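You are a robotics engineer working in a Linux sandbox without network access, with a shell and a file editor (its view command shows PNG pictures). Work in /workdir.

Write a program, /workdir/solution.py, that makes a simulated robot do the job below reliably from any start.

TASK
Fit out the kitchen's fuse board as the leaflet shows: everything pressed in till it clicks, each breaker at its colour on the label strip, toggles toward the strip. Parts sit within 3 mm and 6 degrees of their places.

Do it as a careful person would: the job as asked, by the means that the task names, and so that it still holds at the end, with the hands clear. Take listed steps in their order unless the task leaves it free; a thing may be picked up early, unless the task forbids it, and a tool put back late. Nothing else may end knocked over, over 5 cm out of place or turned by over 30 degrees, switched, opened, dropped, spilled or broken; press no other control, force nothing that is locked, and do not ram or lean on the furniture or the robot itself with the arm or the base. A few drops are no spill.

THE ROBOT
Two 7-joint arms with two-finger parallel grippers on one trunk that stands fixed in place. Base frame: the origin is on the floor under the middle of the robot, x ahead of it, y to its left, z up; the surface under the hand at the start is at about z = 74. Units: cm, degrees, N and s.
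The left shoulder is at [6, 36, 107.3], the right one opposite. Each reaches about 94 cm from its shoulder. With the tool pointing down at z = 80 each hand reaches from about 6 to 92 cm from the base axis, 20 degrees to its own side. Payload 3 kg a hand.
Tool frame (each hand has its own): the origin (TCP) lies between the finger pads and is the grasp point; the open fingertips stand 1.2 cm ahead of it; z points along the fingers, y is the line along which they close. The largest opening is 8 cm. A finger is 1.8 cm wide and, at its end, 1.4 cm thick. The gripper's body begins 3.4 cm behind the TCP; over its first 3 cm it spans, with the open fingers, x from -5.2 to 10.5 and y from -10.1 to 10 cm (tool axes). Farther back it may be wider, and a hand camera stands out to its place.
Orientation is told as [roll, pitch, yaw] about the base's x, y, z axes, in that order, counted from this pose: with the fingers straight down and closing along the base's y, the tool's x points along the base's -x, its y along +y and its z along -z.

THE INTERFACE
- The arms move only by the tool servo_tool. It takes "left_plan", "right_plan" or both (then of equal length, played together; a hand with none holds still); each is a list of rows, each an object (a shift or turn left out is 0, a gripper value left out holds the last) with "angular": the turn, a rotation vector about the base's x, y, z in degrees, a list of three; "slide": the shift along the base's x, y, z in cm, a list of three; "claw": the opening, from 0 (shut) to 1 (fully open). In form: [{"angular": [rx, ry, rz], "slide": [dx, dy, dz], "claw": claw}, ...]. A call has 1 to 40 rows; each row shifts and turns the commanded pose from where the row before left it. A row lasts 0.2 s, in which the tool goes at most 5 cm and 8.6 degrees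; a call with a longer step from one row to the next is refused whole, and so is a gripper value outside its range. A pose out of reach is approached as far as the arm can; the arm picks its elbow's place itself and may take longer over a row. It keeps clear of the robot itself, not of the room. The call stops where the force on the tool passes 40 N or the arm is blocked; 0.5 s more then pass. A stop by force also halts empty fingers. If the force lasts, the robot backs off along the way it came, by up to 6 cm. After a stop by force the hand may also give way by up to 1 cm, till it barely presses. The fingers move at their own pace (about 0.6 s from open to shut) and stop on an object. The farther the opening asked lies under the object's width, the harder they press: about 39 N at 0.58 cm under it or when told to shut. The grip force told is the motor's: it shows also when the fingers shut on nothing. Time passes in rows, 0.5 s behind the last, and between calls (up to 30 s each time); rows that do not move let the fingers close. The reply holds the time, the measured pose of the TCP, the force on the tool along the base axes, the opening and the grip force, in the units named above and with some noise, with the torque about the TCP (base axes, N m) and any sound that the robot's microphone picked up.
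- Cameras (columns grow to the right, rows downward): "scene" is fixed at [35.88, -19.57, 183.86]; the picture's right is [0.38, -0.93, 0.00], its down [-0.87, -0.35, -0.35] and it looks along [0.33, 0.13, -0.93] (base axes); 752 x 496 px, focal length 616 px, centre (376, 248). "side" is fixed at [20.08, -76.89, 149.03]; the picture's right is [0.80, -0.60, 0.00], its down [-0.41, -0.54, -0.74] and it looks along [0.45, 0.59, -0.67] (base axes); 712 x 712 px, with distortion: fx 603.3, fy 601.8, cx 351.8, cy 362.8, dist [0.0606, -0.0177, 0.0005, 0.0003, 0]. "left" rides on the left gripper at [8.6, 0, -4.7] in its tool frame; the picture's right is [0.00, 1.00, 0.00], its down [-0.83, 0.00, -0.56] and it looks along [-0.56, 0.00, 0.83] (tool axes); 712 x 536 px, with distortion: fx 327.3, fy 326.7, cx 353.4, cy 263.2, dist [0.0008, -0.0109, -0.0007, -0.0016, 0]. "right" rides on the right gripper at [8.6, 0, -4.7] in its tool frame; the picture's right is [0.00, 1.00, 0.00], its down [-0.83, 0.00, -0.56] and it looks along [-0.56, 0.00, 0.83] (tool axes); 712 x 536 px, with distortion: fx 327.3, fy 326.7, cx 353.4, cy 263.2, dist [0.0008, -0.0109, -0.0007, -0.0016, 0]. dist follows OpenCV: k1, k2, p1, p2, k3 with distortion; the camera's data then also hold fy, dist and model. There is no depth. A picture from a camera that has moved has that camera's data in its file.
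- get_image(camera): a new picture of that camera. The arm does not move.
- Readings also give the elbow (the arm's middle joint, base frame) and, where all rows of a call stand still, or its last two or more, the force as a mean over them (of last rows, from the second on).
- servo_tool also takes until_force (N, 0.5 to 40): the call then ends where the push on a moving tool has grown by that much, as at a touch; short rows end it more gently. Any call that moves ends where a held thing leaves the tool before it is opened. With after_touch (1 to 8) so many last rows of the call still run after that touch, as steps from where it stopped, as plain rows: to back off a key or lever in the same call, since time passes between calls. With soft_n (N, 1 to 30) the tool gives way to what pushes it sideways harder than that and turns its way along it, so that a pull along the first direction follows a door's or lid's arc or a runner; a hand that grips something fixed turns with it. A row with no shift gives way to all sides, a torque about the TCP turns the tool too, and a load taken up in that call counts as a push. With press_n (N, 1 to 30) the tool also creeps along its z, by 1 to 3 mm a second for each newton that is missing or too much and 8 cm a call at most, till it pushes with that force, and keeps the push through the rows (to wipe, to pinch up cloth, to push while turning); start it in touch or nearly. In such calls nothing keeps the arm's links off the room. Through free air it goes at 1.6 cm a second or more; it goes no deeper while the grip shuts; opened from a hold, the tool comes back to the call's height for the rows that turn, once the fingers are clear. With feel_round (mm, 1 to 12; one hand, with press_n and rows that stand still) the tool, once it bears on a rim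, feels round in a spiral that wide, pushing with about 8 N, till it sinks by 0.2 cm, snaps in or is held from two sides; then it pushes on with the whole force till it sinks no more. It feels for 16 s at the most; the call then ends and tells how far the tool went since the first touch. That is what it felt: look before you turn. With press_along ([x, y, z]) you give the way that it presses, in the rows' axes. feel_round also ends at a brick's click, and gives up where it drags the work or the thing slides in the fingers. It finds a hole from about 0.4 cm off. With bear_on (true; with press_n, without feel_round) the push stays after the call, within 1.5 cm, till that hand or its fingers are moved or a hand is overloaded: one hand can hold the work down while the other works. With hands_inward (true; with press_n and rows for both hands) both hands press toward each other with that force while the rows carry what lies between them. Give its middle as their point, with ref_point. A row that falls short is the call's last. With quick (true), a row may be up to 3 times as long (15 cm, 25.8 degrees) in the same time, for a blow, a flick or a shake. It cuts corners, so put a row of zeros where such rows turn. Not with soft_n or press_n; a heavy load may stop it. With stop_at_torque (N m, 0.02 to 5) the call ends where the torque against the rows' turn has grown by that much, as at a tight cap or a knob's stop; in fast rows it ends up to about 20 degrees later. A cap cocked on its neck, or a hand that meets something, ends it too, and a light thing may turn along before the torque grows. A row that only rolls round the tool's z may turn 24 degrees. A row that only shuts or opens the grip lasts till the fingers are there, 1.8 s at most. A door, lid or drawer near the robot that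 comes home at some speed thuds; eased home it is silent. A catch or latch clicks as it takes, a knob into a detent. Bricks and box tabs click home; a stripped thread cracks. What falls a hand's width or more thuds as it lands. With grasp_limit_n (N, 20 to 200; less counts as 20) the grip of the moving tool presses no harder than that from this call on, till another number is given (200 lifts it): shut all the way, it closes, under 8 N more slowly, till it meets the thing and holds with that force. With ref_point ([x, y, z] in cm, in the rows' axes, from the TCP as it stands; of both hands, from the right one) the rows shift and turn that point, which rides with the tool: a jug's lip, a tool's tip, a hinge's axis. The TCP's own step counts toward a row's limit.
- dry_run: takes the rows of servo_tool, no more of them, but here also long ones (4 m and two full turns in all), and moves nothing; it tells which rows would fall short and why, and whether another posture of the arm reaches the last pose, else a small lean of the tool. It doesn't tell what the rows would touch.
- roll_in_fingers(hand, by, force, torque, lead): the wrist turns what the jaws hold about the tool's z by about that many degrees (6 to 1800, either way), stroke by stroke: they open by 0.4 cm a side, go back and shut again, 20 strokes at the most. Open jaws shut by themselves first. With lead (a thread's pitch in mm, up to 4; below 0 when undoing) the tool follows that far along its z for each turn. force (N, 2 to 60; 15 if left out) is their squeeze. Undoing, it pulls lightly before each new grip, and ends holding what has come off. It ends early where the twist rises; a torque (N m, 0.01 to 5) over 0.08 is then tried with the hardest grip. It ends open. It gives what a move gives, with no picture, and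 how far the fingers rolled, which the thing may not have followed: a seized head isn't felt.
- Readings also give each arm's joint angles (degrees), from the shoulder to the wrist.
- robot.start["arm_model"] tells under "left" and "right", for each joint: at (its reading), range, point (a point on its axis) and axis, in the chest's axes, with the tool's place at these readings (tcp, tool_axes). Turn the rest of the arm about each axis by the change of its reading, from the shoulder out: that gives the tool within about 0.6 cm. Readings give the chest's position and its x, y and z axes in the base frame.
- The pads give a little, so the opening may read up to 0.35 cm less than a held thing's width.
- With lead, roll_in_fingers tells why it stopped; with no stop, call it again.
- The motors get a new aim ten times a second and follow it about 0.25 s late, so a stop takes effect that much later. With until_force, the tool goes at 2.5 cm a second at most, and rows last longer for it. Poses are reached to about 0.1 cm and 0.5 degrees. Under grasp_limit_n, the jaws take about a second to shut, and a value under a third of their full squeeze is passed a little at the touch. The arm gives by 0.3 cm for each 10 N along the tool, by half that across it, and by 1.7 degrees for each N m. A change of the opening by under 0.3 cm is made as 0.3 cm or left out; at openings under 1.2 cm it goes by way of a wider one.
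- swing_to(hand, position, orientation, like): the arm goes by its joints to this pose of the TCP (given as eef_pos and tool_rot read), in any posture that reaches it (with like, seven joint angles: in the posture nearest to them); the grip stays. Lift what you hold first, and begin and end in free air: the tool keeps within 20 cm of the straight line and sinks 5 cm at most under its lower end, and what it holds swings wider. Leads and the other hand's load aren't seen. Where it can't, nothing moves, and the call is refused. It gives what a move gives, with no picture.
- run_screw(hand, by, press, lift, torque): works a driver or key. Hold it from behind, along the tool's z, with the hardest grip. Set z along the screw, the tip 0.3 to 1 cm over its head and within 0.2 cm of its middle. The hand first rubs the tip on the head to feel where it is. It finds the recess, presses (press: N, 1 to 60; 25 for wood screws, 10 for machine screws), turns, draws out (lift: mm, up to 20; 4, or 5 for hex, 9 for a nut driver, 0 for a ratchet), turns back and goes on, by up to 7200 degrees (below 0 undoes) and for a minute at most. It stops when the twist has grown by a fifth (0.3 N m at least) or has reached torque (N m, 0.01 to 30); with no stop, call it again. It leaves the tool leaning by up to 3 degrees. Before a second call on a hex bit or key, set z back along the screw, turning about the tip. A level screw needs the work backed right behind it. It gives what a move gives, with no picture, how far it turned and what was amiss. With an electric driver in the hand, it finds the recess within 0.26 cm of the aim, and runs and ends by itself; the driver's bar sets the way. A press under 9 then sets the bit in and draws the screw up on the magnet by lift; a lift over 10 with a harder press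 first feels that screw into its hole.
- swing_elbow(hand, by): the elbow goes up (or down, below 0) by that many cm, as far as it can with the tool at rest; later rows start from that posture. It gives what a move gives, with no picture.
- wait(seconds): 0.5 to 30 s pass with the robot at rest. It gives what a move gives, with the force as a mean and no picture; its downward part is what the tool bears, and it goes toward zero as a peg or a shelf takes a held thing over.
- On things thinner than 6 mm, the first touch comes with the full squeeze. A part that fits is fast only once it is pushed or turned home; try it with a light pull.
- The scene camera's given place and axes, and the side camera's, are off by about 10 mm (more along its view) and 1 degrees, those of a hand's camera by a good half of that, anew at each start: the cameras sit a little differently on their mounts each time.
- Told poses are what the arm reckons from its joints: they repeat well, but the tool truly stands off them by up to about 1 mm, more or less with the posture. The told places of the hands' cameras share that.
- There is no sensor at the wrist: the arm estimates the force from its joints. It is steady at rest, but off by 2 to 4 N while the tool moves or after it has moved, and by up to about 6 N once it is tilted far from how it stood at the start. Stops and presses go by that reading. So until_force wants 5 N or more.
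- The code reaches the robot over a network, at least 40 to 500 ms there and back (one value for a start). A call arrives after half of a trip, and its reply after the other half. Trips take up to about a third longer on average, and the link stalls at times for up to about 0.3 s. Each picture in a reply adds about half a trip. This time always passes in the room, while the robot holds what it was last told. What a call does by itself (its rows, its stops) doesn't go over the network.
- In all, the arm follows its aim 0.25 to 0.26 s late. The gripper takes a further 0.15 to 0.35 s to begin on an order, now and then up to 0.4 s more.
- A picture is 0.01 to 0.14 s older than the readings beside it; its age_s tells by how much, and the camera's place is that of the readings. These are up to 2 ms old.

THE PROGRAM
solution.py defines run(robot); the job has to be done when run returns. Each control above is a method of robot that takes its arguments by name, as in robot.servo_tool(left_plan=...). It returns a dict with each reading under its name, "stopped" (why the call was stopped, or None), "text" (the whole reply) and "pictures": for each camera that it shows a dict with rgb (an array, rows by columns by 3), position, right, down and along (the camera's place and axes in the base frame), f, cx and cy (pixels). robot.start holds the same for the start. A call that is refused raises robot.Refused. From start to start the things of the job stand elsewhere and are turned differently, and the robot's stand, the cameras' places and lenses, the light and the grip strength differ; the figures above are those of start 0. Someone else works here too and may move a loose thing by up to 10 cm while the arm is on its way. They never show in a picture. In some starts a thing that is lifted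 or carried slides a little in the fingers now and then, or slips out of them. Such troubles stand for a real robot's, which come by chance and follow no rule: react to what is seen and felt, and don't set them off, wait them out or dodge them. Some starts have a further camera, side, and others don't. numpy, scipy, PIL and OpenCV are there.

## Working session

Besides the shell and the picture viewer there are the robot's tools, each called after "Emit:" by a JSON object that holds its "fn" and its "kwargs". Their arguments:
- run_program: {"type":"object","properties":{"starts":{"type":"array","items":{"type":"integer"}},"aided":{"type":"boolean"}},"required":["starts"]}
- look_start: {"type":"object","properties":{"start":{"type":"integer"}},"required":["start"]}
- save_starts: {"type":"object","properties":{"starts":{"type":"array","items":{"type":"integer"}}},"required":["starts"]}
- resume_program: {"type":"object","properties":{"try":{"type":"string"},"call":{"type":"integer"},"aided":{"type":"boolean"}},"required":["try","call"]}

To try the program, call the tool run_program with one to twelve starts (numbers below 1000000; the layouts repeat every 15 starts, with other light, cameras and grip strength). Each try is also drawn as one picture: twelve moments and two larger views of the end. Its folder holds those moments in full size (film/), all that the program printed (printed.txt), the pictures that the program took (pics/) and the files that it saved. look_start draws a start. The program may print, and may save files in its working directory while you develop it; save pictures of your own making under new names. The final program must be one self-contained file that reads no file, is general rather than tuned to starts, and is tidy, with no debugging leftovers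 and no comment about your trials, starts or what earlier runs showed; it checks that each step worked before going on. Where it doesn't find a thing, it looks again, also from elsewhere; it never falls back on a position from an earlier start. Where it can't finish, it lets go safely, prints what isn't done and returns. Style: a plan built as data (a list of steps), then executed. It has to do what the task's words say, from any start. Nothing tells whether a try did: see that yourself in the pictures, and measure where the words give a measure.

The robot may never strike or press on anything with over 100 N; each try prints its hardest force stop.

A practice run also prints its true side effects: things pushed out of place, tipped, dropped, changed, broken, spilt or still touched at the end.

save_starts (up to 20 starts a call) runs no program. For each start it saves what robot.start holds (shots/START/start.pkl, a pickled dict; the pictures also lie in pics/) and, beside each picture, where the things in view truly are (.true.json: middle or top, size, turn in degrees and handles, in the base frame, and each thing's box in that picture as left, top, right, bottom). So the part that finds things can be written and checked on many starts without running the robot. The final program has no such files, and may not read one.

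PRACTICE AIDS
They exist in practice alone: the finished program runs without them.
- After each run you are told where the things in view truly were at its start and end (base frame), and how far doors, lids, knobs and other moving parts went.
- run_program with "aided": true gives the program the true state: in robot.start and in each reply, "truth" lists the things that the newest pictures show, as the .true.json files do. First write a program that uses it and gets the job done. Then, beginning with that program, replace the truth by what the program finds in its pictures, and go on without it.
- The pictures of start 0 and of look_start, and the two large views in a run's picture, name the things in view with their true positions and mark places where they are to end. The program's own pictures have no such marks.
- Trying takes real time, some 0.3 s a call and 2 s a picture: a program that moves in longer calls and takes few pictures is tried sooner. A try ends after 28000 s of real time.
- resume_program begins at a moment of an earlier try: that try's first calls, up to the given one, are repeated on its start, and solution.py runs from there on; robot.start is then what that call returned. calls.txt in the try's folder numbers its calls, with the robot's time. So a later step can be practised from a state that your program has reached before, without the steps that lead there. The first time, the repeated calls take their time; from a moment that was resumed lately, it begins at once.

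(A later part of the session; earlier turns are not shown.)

```bash
cd /workdir; ls; ls src dev runs; wc -l src/*; cat src/10_geometry.py src/20_shapes.py
```

```text
dev
pics
runs
shots
solution.py
src
start0
v
dev:
base.py
cal.pk
col.pk
crop.py
dims.pk
edgefit.py
fitboard.py
found.pk
geo.py
lib.py
show.py
t1.py
t_b.py
t_cal.py
t_col.py
t_col2.py
t_dims.py
t_ev.py
t_find.py
t_tab.py

runs:
002_start1
003_start1
004_start1
005_start1
006_start1
007_start1
008_start15
008_start17
008_start18
008_start20
008_start22
008_start26
009_start17
009_start18
010_start30
010_start43
011_start31
011_start32
011_start33
011_start34
011_start35
011_start36
011_start37
011_start38
011_start39
011_start40
011_start41
011_start42

src:
10_geometry.py
20_shapes.py
30_view.py
40_find.py
  119 src/10_geometry.py
  119 src/20_shapes.py
  169 src/30_view.py
  242 src/40_find.py
  649 total
import itertools
from dataclasses import dataclass, field

import cv2
import numpy as np
from scipy import ndimage
from scipy.optimize import linear_sum_assignment
from scipy.spatial.transform import Rotation

# ---------------------------------------------------------------- geometry

TABLE_Z = 74.0
UP = np.array([0.0, 0.0, 1.0])
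CORNERS = np.array(list(itertools.product((-1.0, 1.0), repeat=3)))


def frame(shift=(0, 0, 0), turn=(0, 0, 0)):
    """A 4x4 pose (or a stack of them) from a shift and a rotation vector in degrees."""
    shift, turn = np.broadcast_arrays(np.asarray(shift, float), np.asarray(turn, float))
    pose = np.tile(np.eye(4), shift.shape[:-1] + (1, 1))
    pose[..., :3, :3] = Rotation.from_rotvec(np.radians(turn).reshape(-1, 3)).as_matrix().reshape(turn.shape + (3,))
    pose[..., :3, 3] = shift
    return pose


def flat(x, y, yaw=0.0, z=TABLE_Z):
    return frame((x, y, z), (0, 0, yaw))


def apply(pose, points):
    return np.asarray(points, float) @ pose[:3, :3].T + pose[:3, 3]


def nudged(pose, change, pivot=None):
    """The pose shifted by change[:3] and turned by change[3:] about a point, in base axes."""
    pivot = pose[:3, 3] if pivot is None else pivot
    change = np.asarray(change, float)
    return frame(pivot + change[..., :3], change[..., 3:]) @ frame(-pivot) @ pose


def turn_between(start, end):
    return np.degrees(Rotation.from_matrix(end[:3, :3] @ start[:3, :3].T).as_rotvec())


def yaw_of(pose):
    return np.degrees(np.arctan2(pose[1, 0] - pose[0, 1], pose[0, 0] + pose[1, 1]))


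def unit(vectors):
    return vectors / np.maximum(np.linalg.norm(vectors, axis=-1, keepdims=True), 1e-9)


@dataclass
class Solids:
    """Oriented boxes; one marked round is the cylinder inside its box."""
    mid: np.ndarray
    axes: np.ndarray
    half: np.ndarray
    round: np.ndarray

    @staticmethod
    def of(spans, round_ones=False):
        """From rows of (x0, x1, y0, y1, z0, z1)."""
        spans = np.array(spans, float).reshape(-1, 3, 2)
        return Solids(spans.mean(2), np.tile(np.eye(3), (len(spans), 1, 1)),
                      abs(spans[..., 1] - spans[..., 0]) / 2, np.full(len(spans), round_ones))

    def __add__(self, other):
        return Solids(*(np.concatenate(pair) for pair in zip(vars(self).values(), vars(other).values())))

    def __getitem__(self, which):
        return Solids(*(values[which] for values in vars(self).values()))

    def at(self, pose):
        return Solids(apply(pose, self.mid), pose[:3, :3] @ self.axes, self.half, self.round)

    def grown(self, margin):
        return Solids(self.mid, self.axes, np.maximum(self.half + margin, 1e-3), self.round)

    def corners(self):
        return (self.mid[:, None] + (CORNERS * self.half[:, None]) @ self.axes.transpose(0, 2, 1)).reshape(-1, 3)

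    def contains(self, points):
        local = (points[None] - self.mid[:, None]) @ self.axes / self.half[:, None]
        outside_round = self.round[:, None] & (np.hypot(local[..., 0], local[..., 1]) > 1)
        return ((abs(local) < 1).all(2) & ~outside_round).any(0)

    def entry(self, origin, rays):
        """For each solid and ray, the multiple of the ray at which it enters (inf if it misses)."""
        start = (origin - self.mid)[:, None] @ self.axes
        along = rays @ self.axes + 1e-9
        middle, spread = -start / along, self.half[:, None] / abs(along)
        near, far = (middle - spread).max(2), (middle + spread).min(2)
        for i in np.flatnonzero(self.round):
            p, d = start[i, 0, :2], along[i, :, :2]
            a, b = (d * d).sum(1), d @ p
            root = np.sqrt(np.maximum(b * b - a * (p @ p - self.half[i, 0] ** 2), 0))
            near[i], far[i] = np.maximum(near[i], (-b - root) / a), np.minimum(far[i], (root - b) / a)
        return np.where((near < far) & (far > 0), near, np.inf)

    def hides(self, origin, points):
        return (self.entry(origin, points - origin) < 1).any(0)

    def gaps(self, other, enough=3.0):
        """Clearance of each pair of boxes by separating axes (below 0: overlap), capped at `enough`."""
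        extent = [(abs(s.axes) * s.half[:, None]).sum(2) for s in (self, other)]
        offset = other.mid[None] - self.mid[:, None]
        gaps = np.minimum((abs(offset) - extent[0][:, None] - extent[1][None]).max(2), enough)
        i, j = np.nonzero(gaps < enough)
        a, b = self.axes[i].transpose(0, 2, 1), other.axes[j].transpose(0, 2, 1)
        lines = unit(np.concatenate([a, b, np.cross(a[:, :, None], b[:, None]).reshape(-1, 9, 3)], 1))
        reach = sum((abs(lines @ s.axes[k]) * s.half[k][:, None]).sum(2) for s, k in ((self, i), (other, j)))
        apart = abs((lines * offset[i, j][:, None]).sum(2)) - reach
        gaps[i, j] = np.minimum(np.where(abs(lines).sum(2) > 0.5, apart, -np.inf).max(1), enough)
        return gaps


NOTHING = Solids.of([])

# ------------------------------------------------------------------ shapes
# Every shape has x toward the back of the board, y to the left and z up, as it is when fitted.

MATERIALS = ("wood", "grey", "black", "red", "orange", "green", "blue", "purple", "brass")
PITCH = 1.8
RAIL_X, RIB_X, HOLE_X, STRIP_X = -3.5, 3.6, 8.2, -8.65
FLOOR, RIM = 1.55, 4.0


def line(start, end, facing=(0, 0, 0), spacing=0.3):
    """Outline samples, as rows of point, tangent and the side from which they may be seen."""
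    start, end = np.array(start, float), np.array(end, float)
    count = max(1, round(np.linalg.norm(end - start) / spacing))
    points = start + (end - start) * (np.arange(count)[:, None] + 0.5) / count
    return np.stack(np.broadcast_arrays(points, unit(end - start), facing), 1)


def circle(centre, radius, facing=0, count=32):
    angle = np.arange(count) * 2 * np.pi / count
    out = np.c_[np.cos(angle), np.sin(angle), np.zeros(count)]
    return np.stack([np.add(centre, radius * out), np.cross(UP, out), facing * out], 1)


def outline_of(mid, half, is_round):
    if is_round:
        return [circle(mid + side * half[2] * UP, half[0]) for side in (-1, 1)]
    return [line(mid + a * half, mid + b * half)
            for a, b in itertools.combinations(CORNERS, 2) if (a != b).sum() == 1]


def skin_of(mid, half, is_round, spacing):
    """Surface samples, as rows of point and of normal times area."""
    rows = []
    for axis, side in itertools.product([2] if is_round else range(3), (-1, 1)):
        counts = np.maximum(1, np.round(2 * half / spacing)).astype(int)
        counts[axis] = 1
        grid = (2 * np.indices(counts).reshape(3, -1).T + 1) / counts - 1
        grid[:, axis] = side
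        area = 4 * half.prod() / half[axis] / len(grid)
        rows += [(mid + g * half, side * area * np.eye(3)[axis])
                 for g in grid if not is_round or np.hypot(*g[:2]) < 1]
    if is_round:
        count = round(2 * np.pi * half[0] / spacing)
        rows += [(point, out * 4 * np.pi * half[0] * half[2] / count)
                 for point, _, out in circle(mid, half[0], 1, count)]
    return np.array(rows)


class Shape:
    """Solids with a material each. The first solid is the one that the thing is told by."""

    def __init__(self, blocks, round_ones=False, outline=None, spacing=0.75):
        self.solids = Solids.of([block[1:] for block in blocks], round_ones)
        self.materials = np.array([MATERIALS.index(block[0]) for block in blocks])
        corners = self.solids.corners()
        self.centre = (corners.min(0) + corners.max(0)) / 2
        each = list(zip(self.solids.mid, self.solids.half, self.solids.round))
        self.outline = np.concatenate(outline or [piece for solid in each for piece in outline_of(*solid)])
        skins = [skin_of(*solid, min(spacing, 1.5 * np.median(solid[1]))) for solid in each]
        skins = [s[~self.solids.contains(s[:, 0] + 0.05 * unit(s[:, 1]))] for s in skins]
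        self.skin = np.concatenate(skins)
        self.skin_materials = np.repeat(self.materials, [len(s) for s in skins])
        self.skin[self.skin_materials == MATERIALS.index("brass"), 1] *= 0.3  # its screws make it a poor guide


def module_shape(colour, units):
    side = units * PITCH / 2 - 0.04
    blocks = [("grey" if colour == "white" else colour, -2.25, 2.25, -side, side, 4.62, 6.6),
              ("grey", -4.1, 4.1, -side, side, 0.4, 4.62),
              ("grey", -4.1, -1.8, -side, side, 0, 0.4),
              ("grey", 1.8, 4.1, -side, side, 0, 0.4)]
    if colour != "white":
        blocks.append(("grey" if units > 1 else "black", -1.5, -0.75, 0.25 - side, side - 0.25, 6.6, 7.3))
    return Shape(blocks)


def bar_shape(colour):
    return Shape([(colour, -0.7, 0.7, -3.5, 3.5, 0, 1.72), ("brass", -0.39, 0.39, -3.3, 3.3, 1.72, 2.33)])


def board_shape():
    blocks = [("grey", -11, 11, -17, 17, 1.16, FLOOR),
              ("grey", -11, -8.36, -17, 17, FLOOR, RIM + 0.1),
              ("grey", 10.75, 11, -17, 17, FLOOR, RIM),
              ("grey", RAIL_X - 1.75, RAIL_X + 1.75, -14.46, 14.46, FLOOR, 2.3)]
    outline = []
    for s in (-1, 1):
        blocks += [("grey", -11, 11, s * 16.75, s * 17, FLOOR, RIM),
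                   ("grey", RAIL_X - 2.2, RAIL_X + 2.2, s * 14.46, s * 15.24, FLOOR, RIM + 0.05)]
        for height, facing in ((RIM, -s), (1.16, s)):
            outline += [line((s * 11, -17, height), (s * 11, 17, height), (facing, 0, 0), 0.8),
                        line((-11, s * 17, height), (11, s * 17, height), (0, facing, 0), 0.6)]
        outline += [line((RAIL_X + s * 1.71, -14, 2.3), (RAIL_X + s * 1.71, 14, 2.3), (-s, 0, 0), 0.8),
                    line((STRIP_X + s * 0.285, -14.4, RIM + 0.1), (STRIP_X + s * 0.285, 14.4, RIM + 0.1), spacing=0.9)]
    for y in (-10, 0, 10):
        blocks.append(("grey", RIB_X - 0.2, RIB_X + 0.2, y - 2, y + 2, FLOOR, 2.15))
        outline.append(circle((HOLE_X, y, FLOOR), 1.0, 1))
        outline += [line((RIB_X - 0.15, y + s * 2.02, 1.95), (RIB_X + 0.15, y + s * 2.02, 1.95), spacing=0.1) for s in (-1, 1)]
    return Shape(blocks, outline=outline, spacing=3.0)


def hand_solids(opening):
    """Fingers (the first six), body, camera and wrist, in the tool frame."""
    finger = ((0.9, 0, 1.4, -0.9, 1.2), (1.0, 0.8, 2.0, -2.1, -0.9), (1.05, 0.6, 2.7, -3.4, -2.1))
    return Solids.of([(-x, x, s * (opening / 2 + inner), s * (opening / 2 + outer), z0, z1)
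                      for x, inner, outer, z0, z1 in finger for s in (-1, 1)]
                     + [(-2.2, 2.2, -10.1, 10.1, -6.4, -3.4), (-3.2, 3.2, -10.3, 10.3, -10.5, -5.6),
                        (-5.2, 10.8, -1.7, 1.7, -10.5, -5.0), (-4.8, 4.8, -4.8, 4.8, -26, -10.5)])


MODULE_UNITS = {"red": 2, "black": 2, "purple": 1, "blue": 1, "orange": 1, "green": 1, "white": 1}
SHAPES = {f"{colour} module": module_shape(colour, units) for colour, units in MODULE_UNITS.items()}
SHAPES.update({f"{colour} bar": bar_shape(colour) for colour in ("green", "blue")})
SHAPES["grommet"] = Shape([("black", -1.49, 1.49, -1.49, 1.49, 0.75, 1.65), ("black", -0.93, 0.93, -0.93, 0.93, 0, 0.75)],
                          round_ones=True, spacing=0.45)
BOARD = board_shape()
LEAFLET = Shape([("grey", 0, 0.3, -20.2, 20.2, 0, 31.5)], spacing=2.0)
LEAFLET_LEAN = frame(turn=(0, 28, 0))
```

```bash
cd /workdir; cat src/30_view.py src/40_find.py
```

```text
# ------------------------------------------------------------------ pictures

class View:
    """One picture with its camera; `own` are the solids of the hand that took it."""

    def __init__(self, camera, picture, own=NOTHING):
        self.camera, self.own = camera, own
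        self.rgb = picture["rgb"]
        self.smooth = cv2.GaussianBlur(self.rgb.astype(np.float32) / 255, (0, 0), 0.8)
        self.size = np.array(self.rgb.shape[1::-1])
        self.told = frame(picture["position"])
        self.told[:3, :3] = Rotation.from_matrix(np.array([picture[k] for k in ("right", "down", "along")]).T).as_matrix()
        self.pose = self.told
        self.focal = np.array([picture["f"], picture.get("fy", picture["f"])], float)
        self.centre = np.array([picture["cx"], picture["cy"]], float)
        self.distortion = np.array(picture.get("dist", np.zeros(5)), float)

    @property
    def eye(self):
        return self.pose[:3, 3]

    def correct(self, mount_error):
        self.pose = self.told @ frame(mount_error[:3], mount_error[3:])

    def project(self, points):
        local = (points - self.eye) @ self.pose[:3, :3]
        depth = np.maximum(local[..., 2], 1e-3)
        x, y = np.clip(local[..., 0] / depth, -1.6, 1.6), np.clip(local[..., 1] / depth, -1.6, 1.6)
        k1, k2, p1, p2, k3 = self.distortion
        r = x * x + y * y
        gain = 1 + r * (k1 + r * (k2 + r * k3)) + 2 * (p1 * y + p2 * x)
        return np.stack([x * gain + p2 * r, y * gain + p1 * r], -1) * self.focal + self.centre

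    def rays(self, pixels):
        lens = np.array([[self.focal[0], 0, self.centre[0]], [0, self.focal[1], self.centre[1]], [0, 0, 1]])
        plane = cv2.undistortPoints(np.asarray(pixels, float).reshape(-1, 1, 2), lens, self.distortion)[:, 0]
        return unit(np.c_[plane, np.ones(len(plane))] @ self.pose[:3, :3].T)

    def inside(self, pixels, border=0):
        return ((pixels >= border) & (pixels <= self.size - 1 - border)).all(-1)

    def sees(self, points, blockers=NOTHING):
        seen = self.inside(self.project(points), 4)
        seen[seen] = ~(self.own + blockers).hides(self.eye, points[seen])
        return seen

    def sample(self, pixels, image=None):
        """Interpolated values at a two-dimensional array of pixels."""
        return cv2.remap(self.smooth if image is None else image, pixels.astype(np.float32), None,
                         cv2.INTER_LINEAR, borderMode=cv2.BORDER_REPLICATE)

    def edges_near(self, shape, pose, blockers, reach):
        """Seeks each visible outline sample's edge within `reach` cm across the outline.

        Returns the samples' points, the pixels found, their normals and the edges' strengths."""
        points = apply(pose, shape.outline[:, 0])
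        tangents, facing = (shape.outline[:, k] @ pose[:3, :3].T for k in (1, 2))
        keep = (facing * (self.eye - points)).sum(1) >= 0
        keep[keep] = self.sees(points[keep], blockers + shape.solids.at(pose).grown(-0.04))
        keep &= np.linalg.norm(np.cross(tangents, unit(points - self.eye)), axis=1) > 0.35
        if not keep.any():
            return np.zeros((0, 3)), np.zeros((0, 2)), np.zeros((0, 2)), np.zeros(0)
        points = points[keep]
        pixels = self.project(points)
        along = unit(self.project(points + 0.01 * tangents[keep]) - pixels)
        across = along[:, ::-1] * (-1, 1)
        radius = np.clip(reach * self.focal[0] / np.linalg.norm(points - self.eye, axis=1), 2, 30)[:, None]
        steps = np.arange(-np.ceil(radius.max()) - 1.5, np.ceil(radius.max()) + 1.6, 0.5)
        track = pixels[:, None] + steps[:, None] * across[:, None]
        profile = sum(self.sample(track + k * along[:, None]) for k in (-1.5, 0, 1.5)) / 3
        slope = np.linalg.norm(profile[:, 4:] - profile[:, :-4], axis=2) / 2
        before, peak, after, steps = slope[:, :-2], slope[:, 1:-1], slope[:, 2:], steps[3:-3]
        merit = peak * (peak >= before) * (peak > after) * np.exp(-(steps / radius) ** 2) * (abs(steps) <= radius)
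        best = np.arange(len(points)), merit.argmax(1)
        bend = np.minimum(before[best] - 2 * peak[best] + after[best], -1e-9)
        shift = steps[best[1]] + np.clip(0.25 * (before[best] - after[best]) / bend, -0.5, 0.5)
        return points, pixels + shift[:, None] * across, across, peak[best] * (merit[best] > 0)


def solve(errors, values, spread, weights=1.0, tolerance=np.inf):
    """Robust Gauss-Newton steps for values that are expected within `spread` of zero."""
    for _ in range(3):
        error = errors(values)
        slopes = np.stack([(errors(values + 1e-3 * step) - error) * 1e3 for step in np.diag(spread)], 1)
        weighted = slopes.T * (weights / (1 + (error / tolerance) ** 2))
        values = values - spread * np.linalg.solve(weighted @ slopes + np.eye(len(values)),
                                                   weighted @ error + values / spread)
    return values


def fit_outline(shape, views, arrange, spread, reaches, blockers=NOTHING, values=None):
    """Adjusts values till the shape's outline lies on the pictures' edges.

    arrange(values) returns the shape's pose. Also returns the share of the outline that found its edge."""
    spread = np.array(spread, float)
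    values = np.zeros(len(spread)) if values is None else values
    for reach in reaches:
        pose = arrange(values)
        found = [view.edges_near(shape, pose, blockers, reach) for view in views]
        strength = np.concatenate([edges[3] for edges in found])
        if len(strength) < 8:
            return values, 0.0
        local = [apply(np.linalg.inv(pose), edges[0]) for edges in found]
        scale = np.concatenate([view.focal[0] / np.linalg.norm(edges[0] - view.eye, axis=1)
                                for view, edges in zip(views, found)])

        def errors(trial):
            moved = arrange(trial)
            return np.concatenate([((view.project(apply(moved, points)) - edges[1]) * edges[2]).sum(1)
                                   for view, points, edges in zip(views, local, found)])

        tolerance = np.maximum(0.5, reach * scale / 4)
        weights = np.clip(strength / 0.04, 0, 1) ** 2 / (2 * tolerance) ** 2
        values = solve(errors, values, spread, weights, tolerance)
    return values, float(np.mean((abs(errors(values)) < np.maximum(1.0, 0.06 * scale)) & (strength > 0.01)))


def ground_grid(x_range, y_range, z, cell):
    x, y = np.meshgrid(np.arange(*x_range, cell), np.arange(*y_range, cell), indexing="ij")
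    return np.stack([x, y, np.full(x.shape, z)], -1)


def match_board(view):
    """Where the pale tray with its rail and holes best matches a picture from afar, or None."""
    x, y, _ = ground_grid((-13.5, 13.6), (-19.5, 19.6), 0, 0.5).transpose(2, 0, 1)
    look = 1.0 * ((abs(x) < 11) & (abs(y) < 17)) - 0.3 * ((abs(x - RAIL_X) < 1.75) & (abs(y) < 15))
    look -= 1.5 * (np.hypot(x - HOLE_X, (y + 5) % 10 - 5) < 1.1) * (abs(y) < 12)
    look = ndimage.gaussian_filter(look, 1.0).astype(np.float32)
    pale = np.log(view.smooth + 0.02) @ np.float32([-0.5, 0, 1.5])
    best, pose = 0.6, None
    for yaw in range(-45, 46, 3):
        grid = apply(flat(70, 0, yaw), ground_grid((-60, 60), (-70, 70), 2.5, 0.5))
        score = cv2.matchTemplate(view.sample(view.project(grid), pale), look, cv2.TM_CCOEFF_NORMED)
        i, j = np.unravel_index(score.argmax(), score.shape)
        if score[i, j] > best:
            best, pose = score[i, j], flat(*grid[i + x.shape[0] // 2, j + x.shape[1] // 2, :2], yaw)
    return pose


def sight_board(view, guess, within):
    """The board's pose as this one picture has it, sought up to `within` cm from a guess, or None."""
    if view.sees(apply(guess, BOARD.outline[:, 0])).mean() < 0.5:
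        return None
    steps = 1.2 * np.arange(-round(within / 1.2), round(within / 1.2) + 1)
    for shift in sorted(itertools.product(steps, steps, [0]), key=np.linalg.norm):
        start = frame(shift) @ guess
        values, share = fit_outline(BOARD, [view], lambda v: nudged(start, v), [1.0] * 6,
                                    (1.0, 0.8, 0.6, 0.45, 0.3, 0.2, 0.15, 0.15))
        if share > 0.85:
            return nudged(start, values)
    return None


def calibrate(sightings):
    """The board's pose and each camera's mounting error that explain pairs of (view, board as seen)."""
    board = flat(*np.median([(*pose[:2, 3], yaw_of(pose)) for _, pose in sightings], axis=0))
    cameras = sorted({view.camera for view, _ in sightings})
    marks = np.array([(x, y, FLOOR) for x in (-8, 8) for y in (-10, 10)])

    def errors(values):
        points, mounts = apply(nudged(board, (*values[:2], 0, 0, 0, values[2])), marks), values[3:].reshape(-1, 2, 3)
        return np.ravel([apply(np.linalg.inv(view.told @ frame(*mounts[cameras.index(view.camera)])), points)
                         - apply(np.linalg.inv(view.pose) @ pose, marks) for view, pose in sightings]) / 0.1

    spread = np.array([3, 3, 3] + [0.6] * 6 * len(cameras), float)
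    values = solve(errors, np.zeros(len(spread)), spread)
    values = solve(errors, values, spread, tolerance=1.5)
    return nudged(board, (*values[:2], 0, 0, 0, values[2])), dict(zip(cameras, values[3:].reshape(-1, 6)))

# ------------------------------------------------------------ finding things

# Material, then mean and spread of (redness, yellowness, lightness) as logarithms relative to the tray's floor.
COLOURS = (("grey", (0.06, 0.09, -0.7), (0.04, 0.05, 0.2)), ("grey", (0, -0.01, -0.2), (0.025, 0.04, 0.25)),
           ("black", (0.06, 0.07, -1.5), (0.06, 0.08, 0.25)), ("black", (0, -0.03, -1.1), (0.03, 0.04, 0.2)),
           ("red", (0.85, 0.5, -0.35), (0.2, 0.13, 0.3)), ("orange", (0.5, 0.95, -0.3), (0.08, 0.22, 0.3)),
           ("green", (-0.5, 0.2, -0.8), (0.18, 0.14, 0.35)), ("blue", (-0.22, -0.52, -0.8), (0.1, 0.18, 0.35)),
           ("purple", (0.3, -0.38, -0.55), (0.08, 0.1, 0.35)), ("brass", (0.1, 0.8, -0.7), (0.2, 0.25, 0.4)))
RESTS = frame(turn=[(0, 0, 0), (90, 0, 0), (-90, 0, 0), (0, 90, 0), (0, -90, 0), (180, 0, 0)])
HALF_TURN = frame(turn=(0, 0, 180))


@dataclass(eq=False)
class Part:
    kind: str
    pose: np.ndarray
    quality: float = 1.0

    @property
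    def shape(self):
        return SHAPES[self.kind]

    @property
    def solids(self):
        return self.shape.solids.at(self.pose)

    @property
    def centre(self):
        return apply(self.pose, self.shape.centre)

    @property
    def standing(self):
        """Upright on the table."""
        return self.pose[2, 2] > 0.995 and abs(self.pose[2, 3] - TABLE_Z) < 0.25


def solids_of(parts):
    return sum((part.solids for part in parts), NOTHING)


def hues(rgb, white):
    red, green, blue = np.moveaxis(np.log(rgb / white + 0.03), -1, 0)
    return np.stack([red - green, (red + green) / 2 - blue, np.maximum(np.maximum(red, green), blue)], -1)


def learn_palette(views, board):
    """One camera's colours of the tray's floor and of the table around it."""
    def typical(local):
        points = apply(board, local.reshape(-1, 3))
        seen = [view.project(points)[view.sees(points, BOARD.solids.at(board))] for view in views]
        return np.median(np.concatenate([view.sample(pixels[None])[0] for view, pixels in zip(views, seen) if len(pixels)]), 0)

    return typical(ground_grid((0, 7), (-14, 14), FLOOR + 0.05, 0.5)), typical(ground_grid((-17, 15), (-45, 45), 0, 1.0))


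def material_chances(rgb, palette):
    """For each material, how likely each colour is to be of it."""
    white, table = palette
    colour = hues(rgb, white).astype(np.float32)
    chances = np.zeros((len(MATERIALS),) + colour.shape[:-1], np.float32)
    for name, mean, spread in COLOURS + (("wood", hues(table, white) + (0.01, 0.02, -0.1), (0.04, 0.06, 0.28)),):
        distance = (((colour - np.float32(mean)) / np.float32(spread)) ** 2) @ np.ones(3, np.float32)
        chances[MATERIALS.index(name)] += (1 + distance / 6) ** -4.5 / np.prod(spread)
    return chances / (chances.sum(0) + 0.2)


class Evidence:
    """A picture's materials through an ideal lens, and what the things found so far explain of them."""

    def __init__(self, view, palette):
        self.view, self.eye = view, view.eye
        self.width, self.height = view.size // 2
        lens = np.diag([*view.focal / 2, 1])
        lens[:2, 2] = view.centre / 2
        self.focal = lens[0, 0]
        self.matrix = lens @ np.linalg.inv(view.pose)[:3]
        v, u = np.indices((self.height, self.width))
        self.rays = (np.stack([u, v, np.ones_like(u)], -1) @ np.linalg.inv(self.matrix[:, :3]).T).astype(np.float32)
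        self.chances = material_chances(view.sample(view.project(self.eye + self.rays)), palette)
        self.explained = self.chances[0].copy()
        self.depth = np.full(u.shape, 1e3, np.float32)
        self.depth[[0, -1]] = self.depth[:, [0, -1]] = 0
        self.explain(view.own)

    def explain(self, solids, materials=None):
        """Draws known solids in. Without materials, they account for whatever is seen there."""
        for i in range(len(solids.mid)):
            corners = solids[[i]].corners() @ self.matrix[:, :3].T + self.matrix[:, 3]
            if corners[:, 2].max() < 1:
                continue
            pixels = corners[:, :2] / np.maximum(corners[:, 2:], 0.01)
            (u0, v0), (u1, v1) = np.clip([pixels.min(0), pixels.max(0) + 2], 0, 1e4).astype(int)
            patch = np.s_[v0:v1, u0:u1]
            depth = solids[[i]].entry(self.eye, self.rays[patch].reshape(-1, 3)).reshape(self.depth[patch].shape)
            nearer = depth < self.depth[patch]
            self.depth[patch][nearer] = depth[nearer]
            self.explained[patch][nearer] = 1 if materials is None else self.chances[materials[i]][patch][nearer]

    def locate(self, projected):
        """Flat pixel indices of points given as (u * depth, v * depth, depth), and whether they show."""
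        depth = np.maximum(projected[2], 0.01)
        u = np.clip(projected[0] / depth + 0.5, 0, self.width - 1).astype(np.int32)
        v = np.clip(projected[1] / depth + 0.5, 0, self.height - 1).astype(np.int32)
        index = v * self.width + u
        return index, (depth < self.depth.take(index) + 0.3) & (depth > 1)

    def gain(self, index, materials):
        return self.chances.take(index + materials * self.depth.size) - self.explained.take(index)

    def weigh(self, points):
        """Flat pixel indices of points, and how much this picture counts there."""
        projected = np.float32(self.matrix[:, :3]) @ np.float32(points.T) + np.float32(self.matrix[:, 3:])
        index, shows = self.locate(projected)
        return index, shows * np.minimum(1, self.focal / np.maximum(projected[2], 1) / 6) ** 2


def agreement(shape, poses, evidence, every=1):
    """For each pose, how much better the pictures are explained with the shape there (-1 to 1)."""
    points, normals = np.float32(shape.skin[::every].transpose(1, 2, 0))
    total, area = 0.0, 1e-3
    for seen in evidence:
        matrices = np.float32(seen.matrix @ poses).transpose(1, 0, 2)
        index, shows = seen.locate(matrices[..., :3] @ points + matrices[..., 3:])
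        toward = np.einsum("nij,ni->nj", poses[:, :3, :3], seen.eye - poses[:, :3, 3]) - shape.centre
        weight = min(1, seen.focal / np.linalg.norm(toward[0]) / 6) ** 2
        facing = np.maximum(np.float32(weight * unit(toward)) @ normals, 0)
        total = total + (facing * shows * seen.gain(index, shape.skin_materials[::every])).sum(1)
        area = area + 0.2 * facing.sum(1) + 0.8 * (facing * shows).sum(1)
    return total / area


def votes(evidence, points, value):
    """The pictures' weighted mean of value(picture, pixel indices) at each of a grid of points."""
    total, weights = 0.0, 0.15
    for seen in evidence:
        index, weight = seen.weigh(points.reshape(-1, 3))
        total, weights = total + weight * value(seen, index), weights + weight
    return (total / weights).reshape(points.shape[:-1])


def on_table(shape, poses):
    """The poses lowered or raised till the shape rests on the table."""
    lying = abs(poses[:, 2, :3]) * shape.solids.half[:, None]
    drop = np.where(shape.solids.round[:, None], np.hypot(lying[..., 0], lying[..., 1]) + lying[..., 2], lying.sum(2))
    rested = poses.copy()
    rested[:, 2, 3] = TABLE_Z - (shape.solids.mid @ poses[:, 2, :3].T - drop).min(0)
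    return rested


def climb(shape, poses, evidence, spread, rng, rounds=6, keep=20):
    """Random hill climbing from the best of many poses; returns the poses reached, best first."""
    merit = agreement(shape, poses, evidence, 2)
    poses = poses[np.argsort(-merit)[:keep]]
    for size in np.geomspace(1, 0.2, rounds):
        changes = rng.normal(size=(len(poses), 24, 6)) * spread * size * (np.arange(24) > 0)[:, None]
        trials = nudged(poses[:, None], changes, (poses[:, :3, :3] @ shape.centre + poses[:, :3, 3])[:, None])
        merit = agreement(shape, trials.reshape(-1, 4, 4), evidence).reshape(len(poses), -1)
        poses = trials[np.arange(len(poses)), merit.argmax(1)][np.argsort(-merit.max(1))][:max(4, len(poses) * 3 // 4)]
    return poses


def refine(shape, pose, views, blockers, spread, reaches=(0.5, 0.3, 0.2, 0.15)):
    """The pose fitted to the pictures' edges, and the share of the outline that was found."""
    pivot = apply(pose, shape.centre)
    values, share = fit_outline(shape, views, lambda v: nudged(pose, v, pivot), np.maximum(spread, 1e-4), reaches, blockers)
    return nudged(pose, values, pivot), share


def find_table(evidence, board):
    """A grid over the table around the board, and each point's distance from the table's edge."""
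    x, y = board[:2, 3]
    grid = ground_grid((x - 35, x + 28), (y - 64, y + 64), TABLE_Z, 0.5)
    wood = votes(evidence, grid, lambda seen, index: seen.chances[0].take(index)) > 0.5
    cells = np.argwhere(ndimage.binary_opening(wood, np.ones((9, 9))))[:, ::-1]
    top = cv2.fillConvexPoly(np.zeros(wood.shape, np.uint8), cv2.convexHull(cells.astype(np.int32)), 1)
    return grid, 0.5 * ndimage.distance_transform_edt(top)


def find_leaflet(evidence, board, rng):
    """The solids of the leaflet that leans behind the board."""
    changes = rng.uniform((8, -30, 0, 0, 0, -40), (35, 30, 0, 0, 0, 40), (4000, 6))
    pose = climb(LEAFLET, nudged(board, changes) @ LEAFLET_LEAN, evidence, (2, 2, 0, 0, 0, 4), rng)[0]
    pose, _ = refine(LEAFLET, pose, [seen.view for seen in evidence], NOTHING, (1, 1, 0.1, 0.5, 0.5, 2), (2, 1.5, 1, 0.6, 0.4))
    return LEAFLET.solids.at(pose) if agreement(LEAFLET, pose[None], evidence)[0] > 0.3 else NOTHING


def toggle_lead(part, views, blockers):
    """Above 0 if a module's toggle looks to be where its pose has it, below 0 if at the other end."""
    toggle = part.shape.solids[-1]
    marks = toggle.mid + np.outer(np.linspace(-0.6, 0.6, 5), toggle.half * (0, 1, 0))
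    points = apply(part.pose, np.r_[marks, marks * (-1, 1, 1)])
    lead = 0.0
    for view in views:
        if view.sees(points, blockers + part.solids[:2]).all():
            here, opposite = np.log(view.sample(view.project(points).reshape(2, -1, 2)).max(2).mean(1))
            lead += (here - opposite) * 30 / np.linalg.norm(view.eye - points[0])
    return lead if MATERIALS[part.shape.materials[-1]] == "grey" else -lead


def settle(part, evidence, blockers, spread):
    """The part fitted to the edges, turned the way round that the pictures show, and rated."""
    views = [seen.view for seen in evidence]
    pose, share = refine(part.shape, part.pose, views, blockers, spread)
    if len(part.shape.materials) == 5:
        lead = toggle_lead(Part(part.kind, pose), views, blockers)
        pose, share = refine(part.shape, pose @ HALF_TURN if lead < 0 else pose, views, blockers, spread, (0.2, 0.15))
    else: lead = 0
    p = Part(part.kind, pose, agreement(part.shape, pose[None], evidence)[0]); p.share = share; p.lead = lead; p.agree = p.quality; p.quality = max(p.quality, 0) * share
    return p


def best_views(evidence, point, count=5):
    worth = [seen.weigh(point + 1.5 * CORNERS)[1].mean() for seen in evidence]
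    return [evidence[i] for i in np.argsort(worth)[::-1][:count] if worth[i] > 0]


def find_part(kind, evidence, table, blockers, rng, standing):
    """The best match for a part of this kind: one standing on the table, or else one lying anyhow."""
    shape, (grid, margin) = SHAPES[kind], table
    key = shape.solids.mid[0]
    points = grid + np.reshape([key[2]] if standing else np.arange(0.8, 11, 1.0), (-1, 1, 1, 1)) * UP
    heat = votes(evidence, points, lambda seen, index: seen.gain(index, shape.materials[0]))
    heat = (ndimage.gaussian_filter(heat, (0, 1, 1)) - ndimage.gaussian_filter(heat.clip(0), (0, 8, 8))) * (margin > 0)
    found = []
    for _ in range(3):
        peak = points.reshape(-1, 3)[heat.argmax()]
        if heat.max() < 0.05:
            break
        heat[np.linalg.norm(points - peak, axis=-1) < 4] = 0
        count = 800 if standing else 6000
        poses = frame(turn=rng.uniform(-180, 180, (count, 1)) * UP)
        if not standing:
            leans = rng.normal(size=(count, 3)) * rng.choice((0, 25), (count, 1))
            poses = frame(turn=leans) @ poses @ RESTS[rng.integers(len(RESTS), size=count)]
        poses[:, :3, 3] = peak + rng.normal(size=(count, 3)) * 0.7 - poses[:, :3, :3] @ key
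        spread = np.array((0.6, 0.6, 0, 0, 0, 10) if standing else (0.6, 0.6, 0.6, 10, 10, 10))
        near = best_views(evidence, peak)
        poses = climb(shape, on_table(shape, poses) if standing else poses, near, spread, rng,
                      *((5, 8) if standing else (10, 40)))
        found.append(settle(Part(kind, poses[0]), near, blockers, spread / 2))
    return max(found, key=lambda part: part.quality, default=Part(kind, np.eye(4), 0.0))
```

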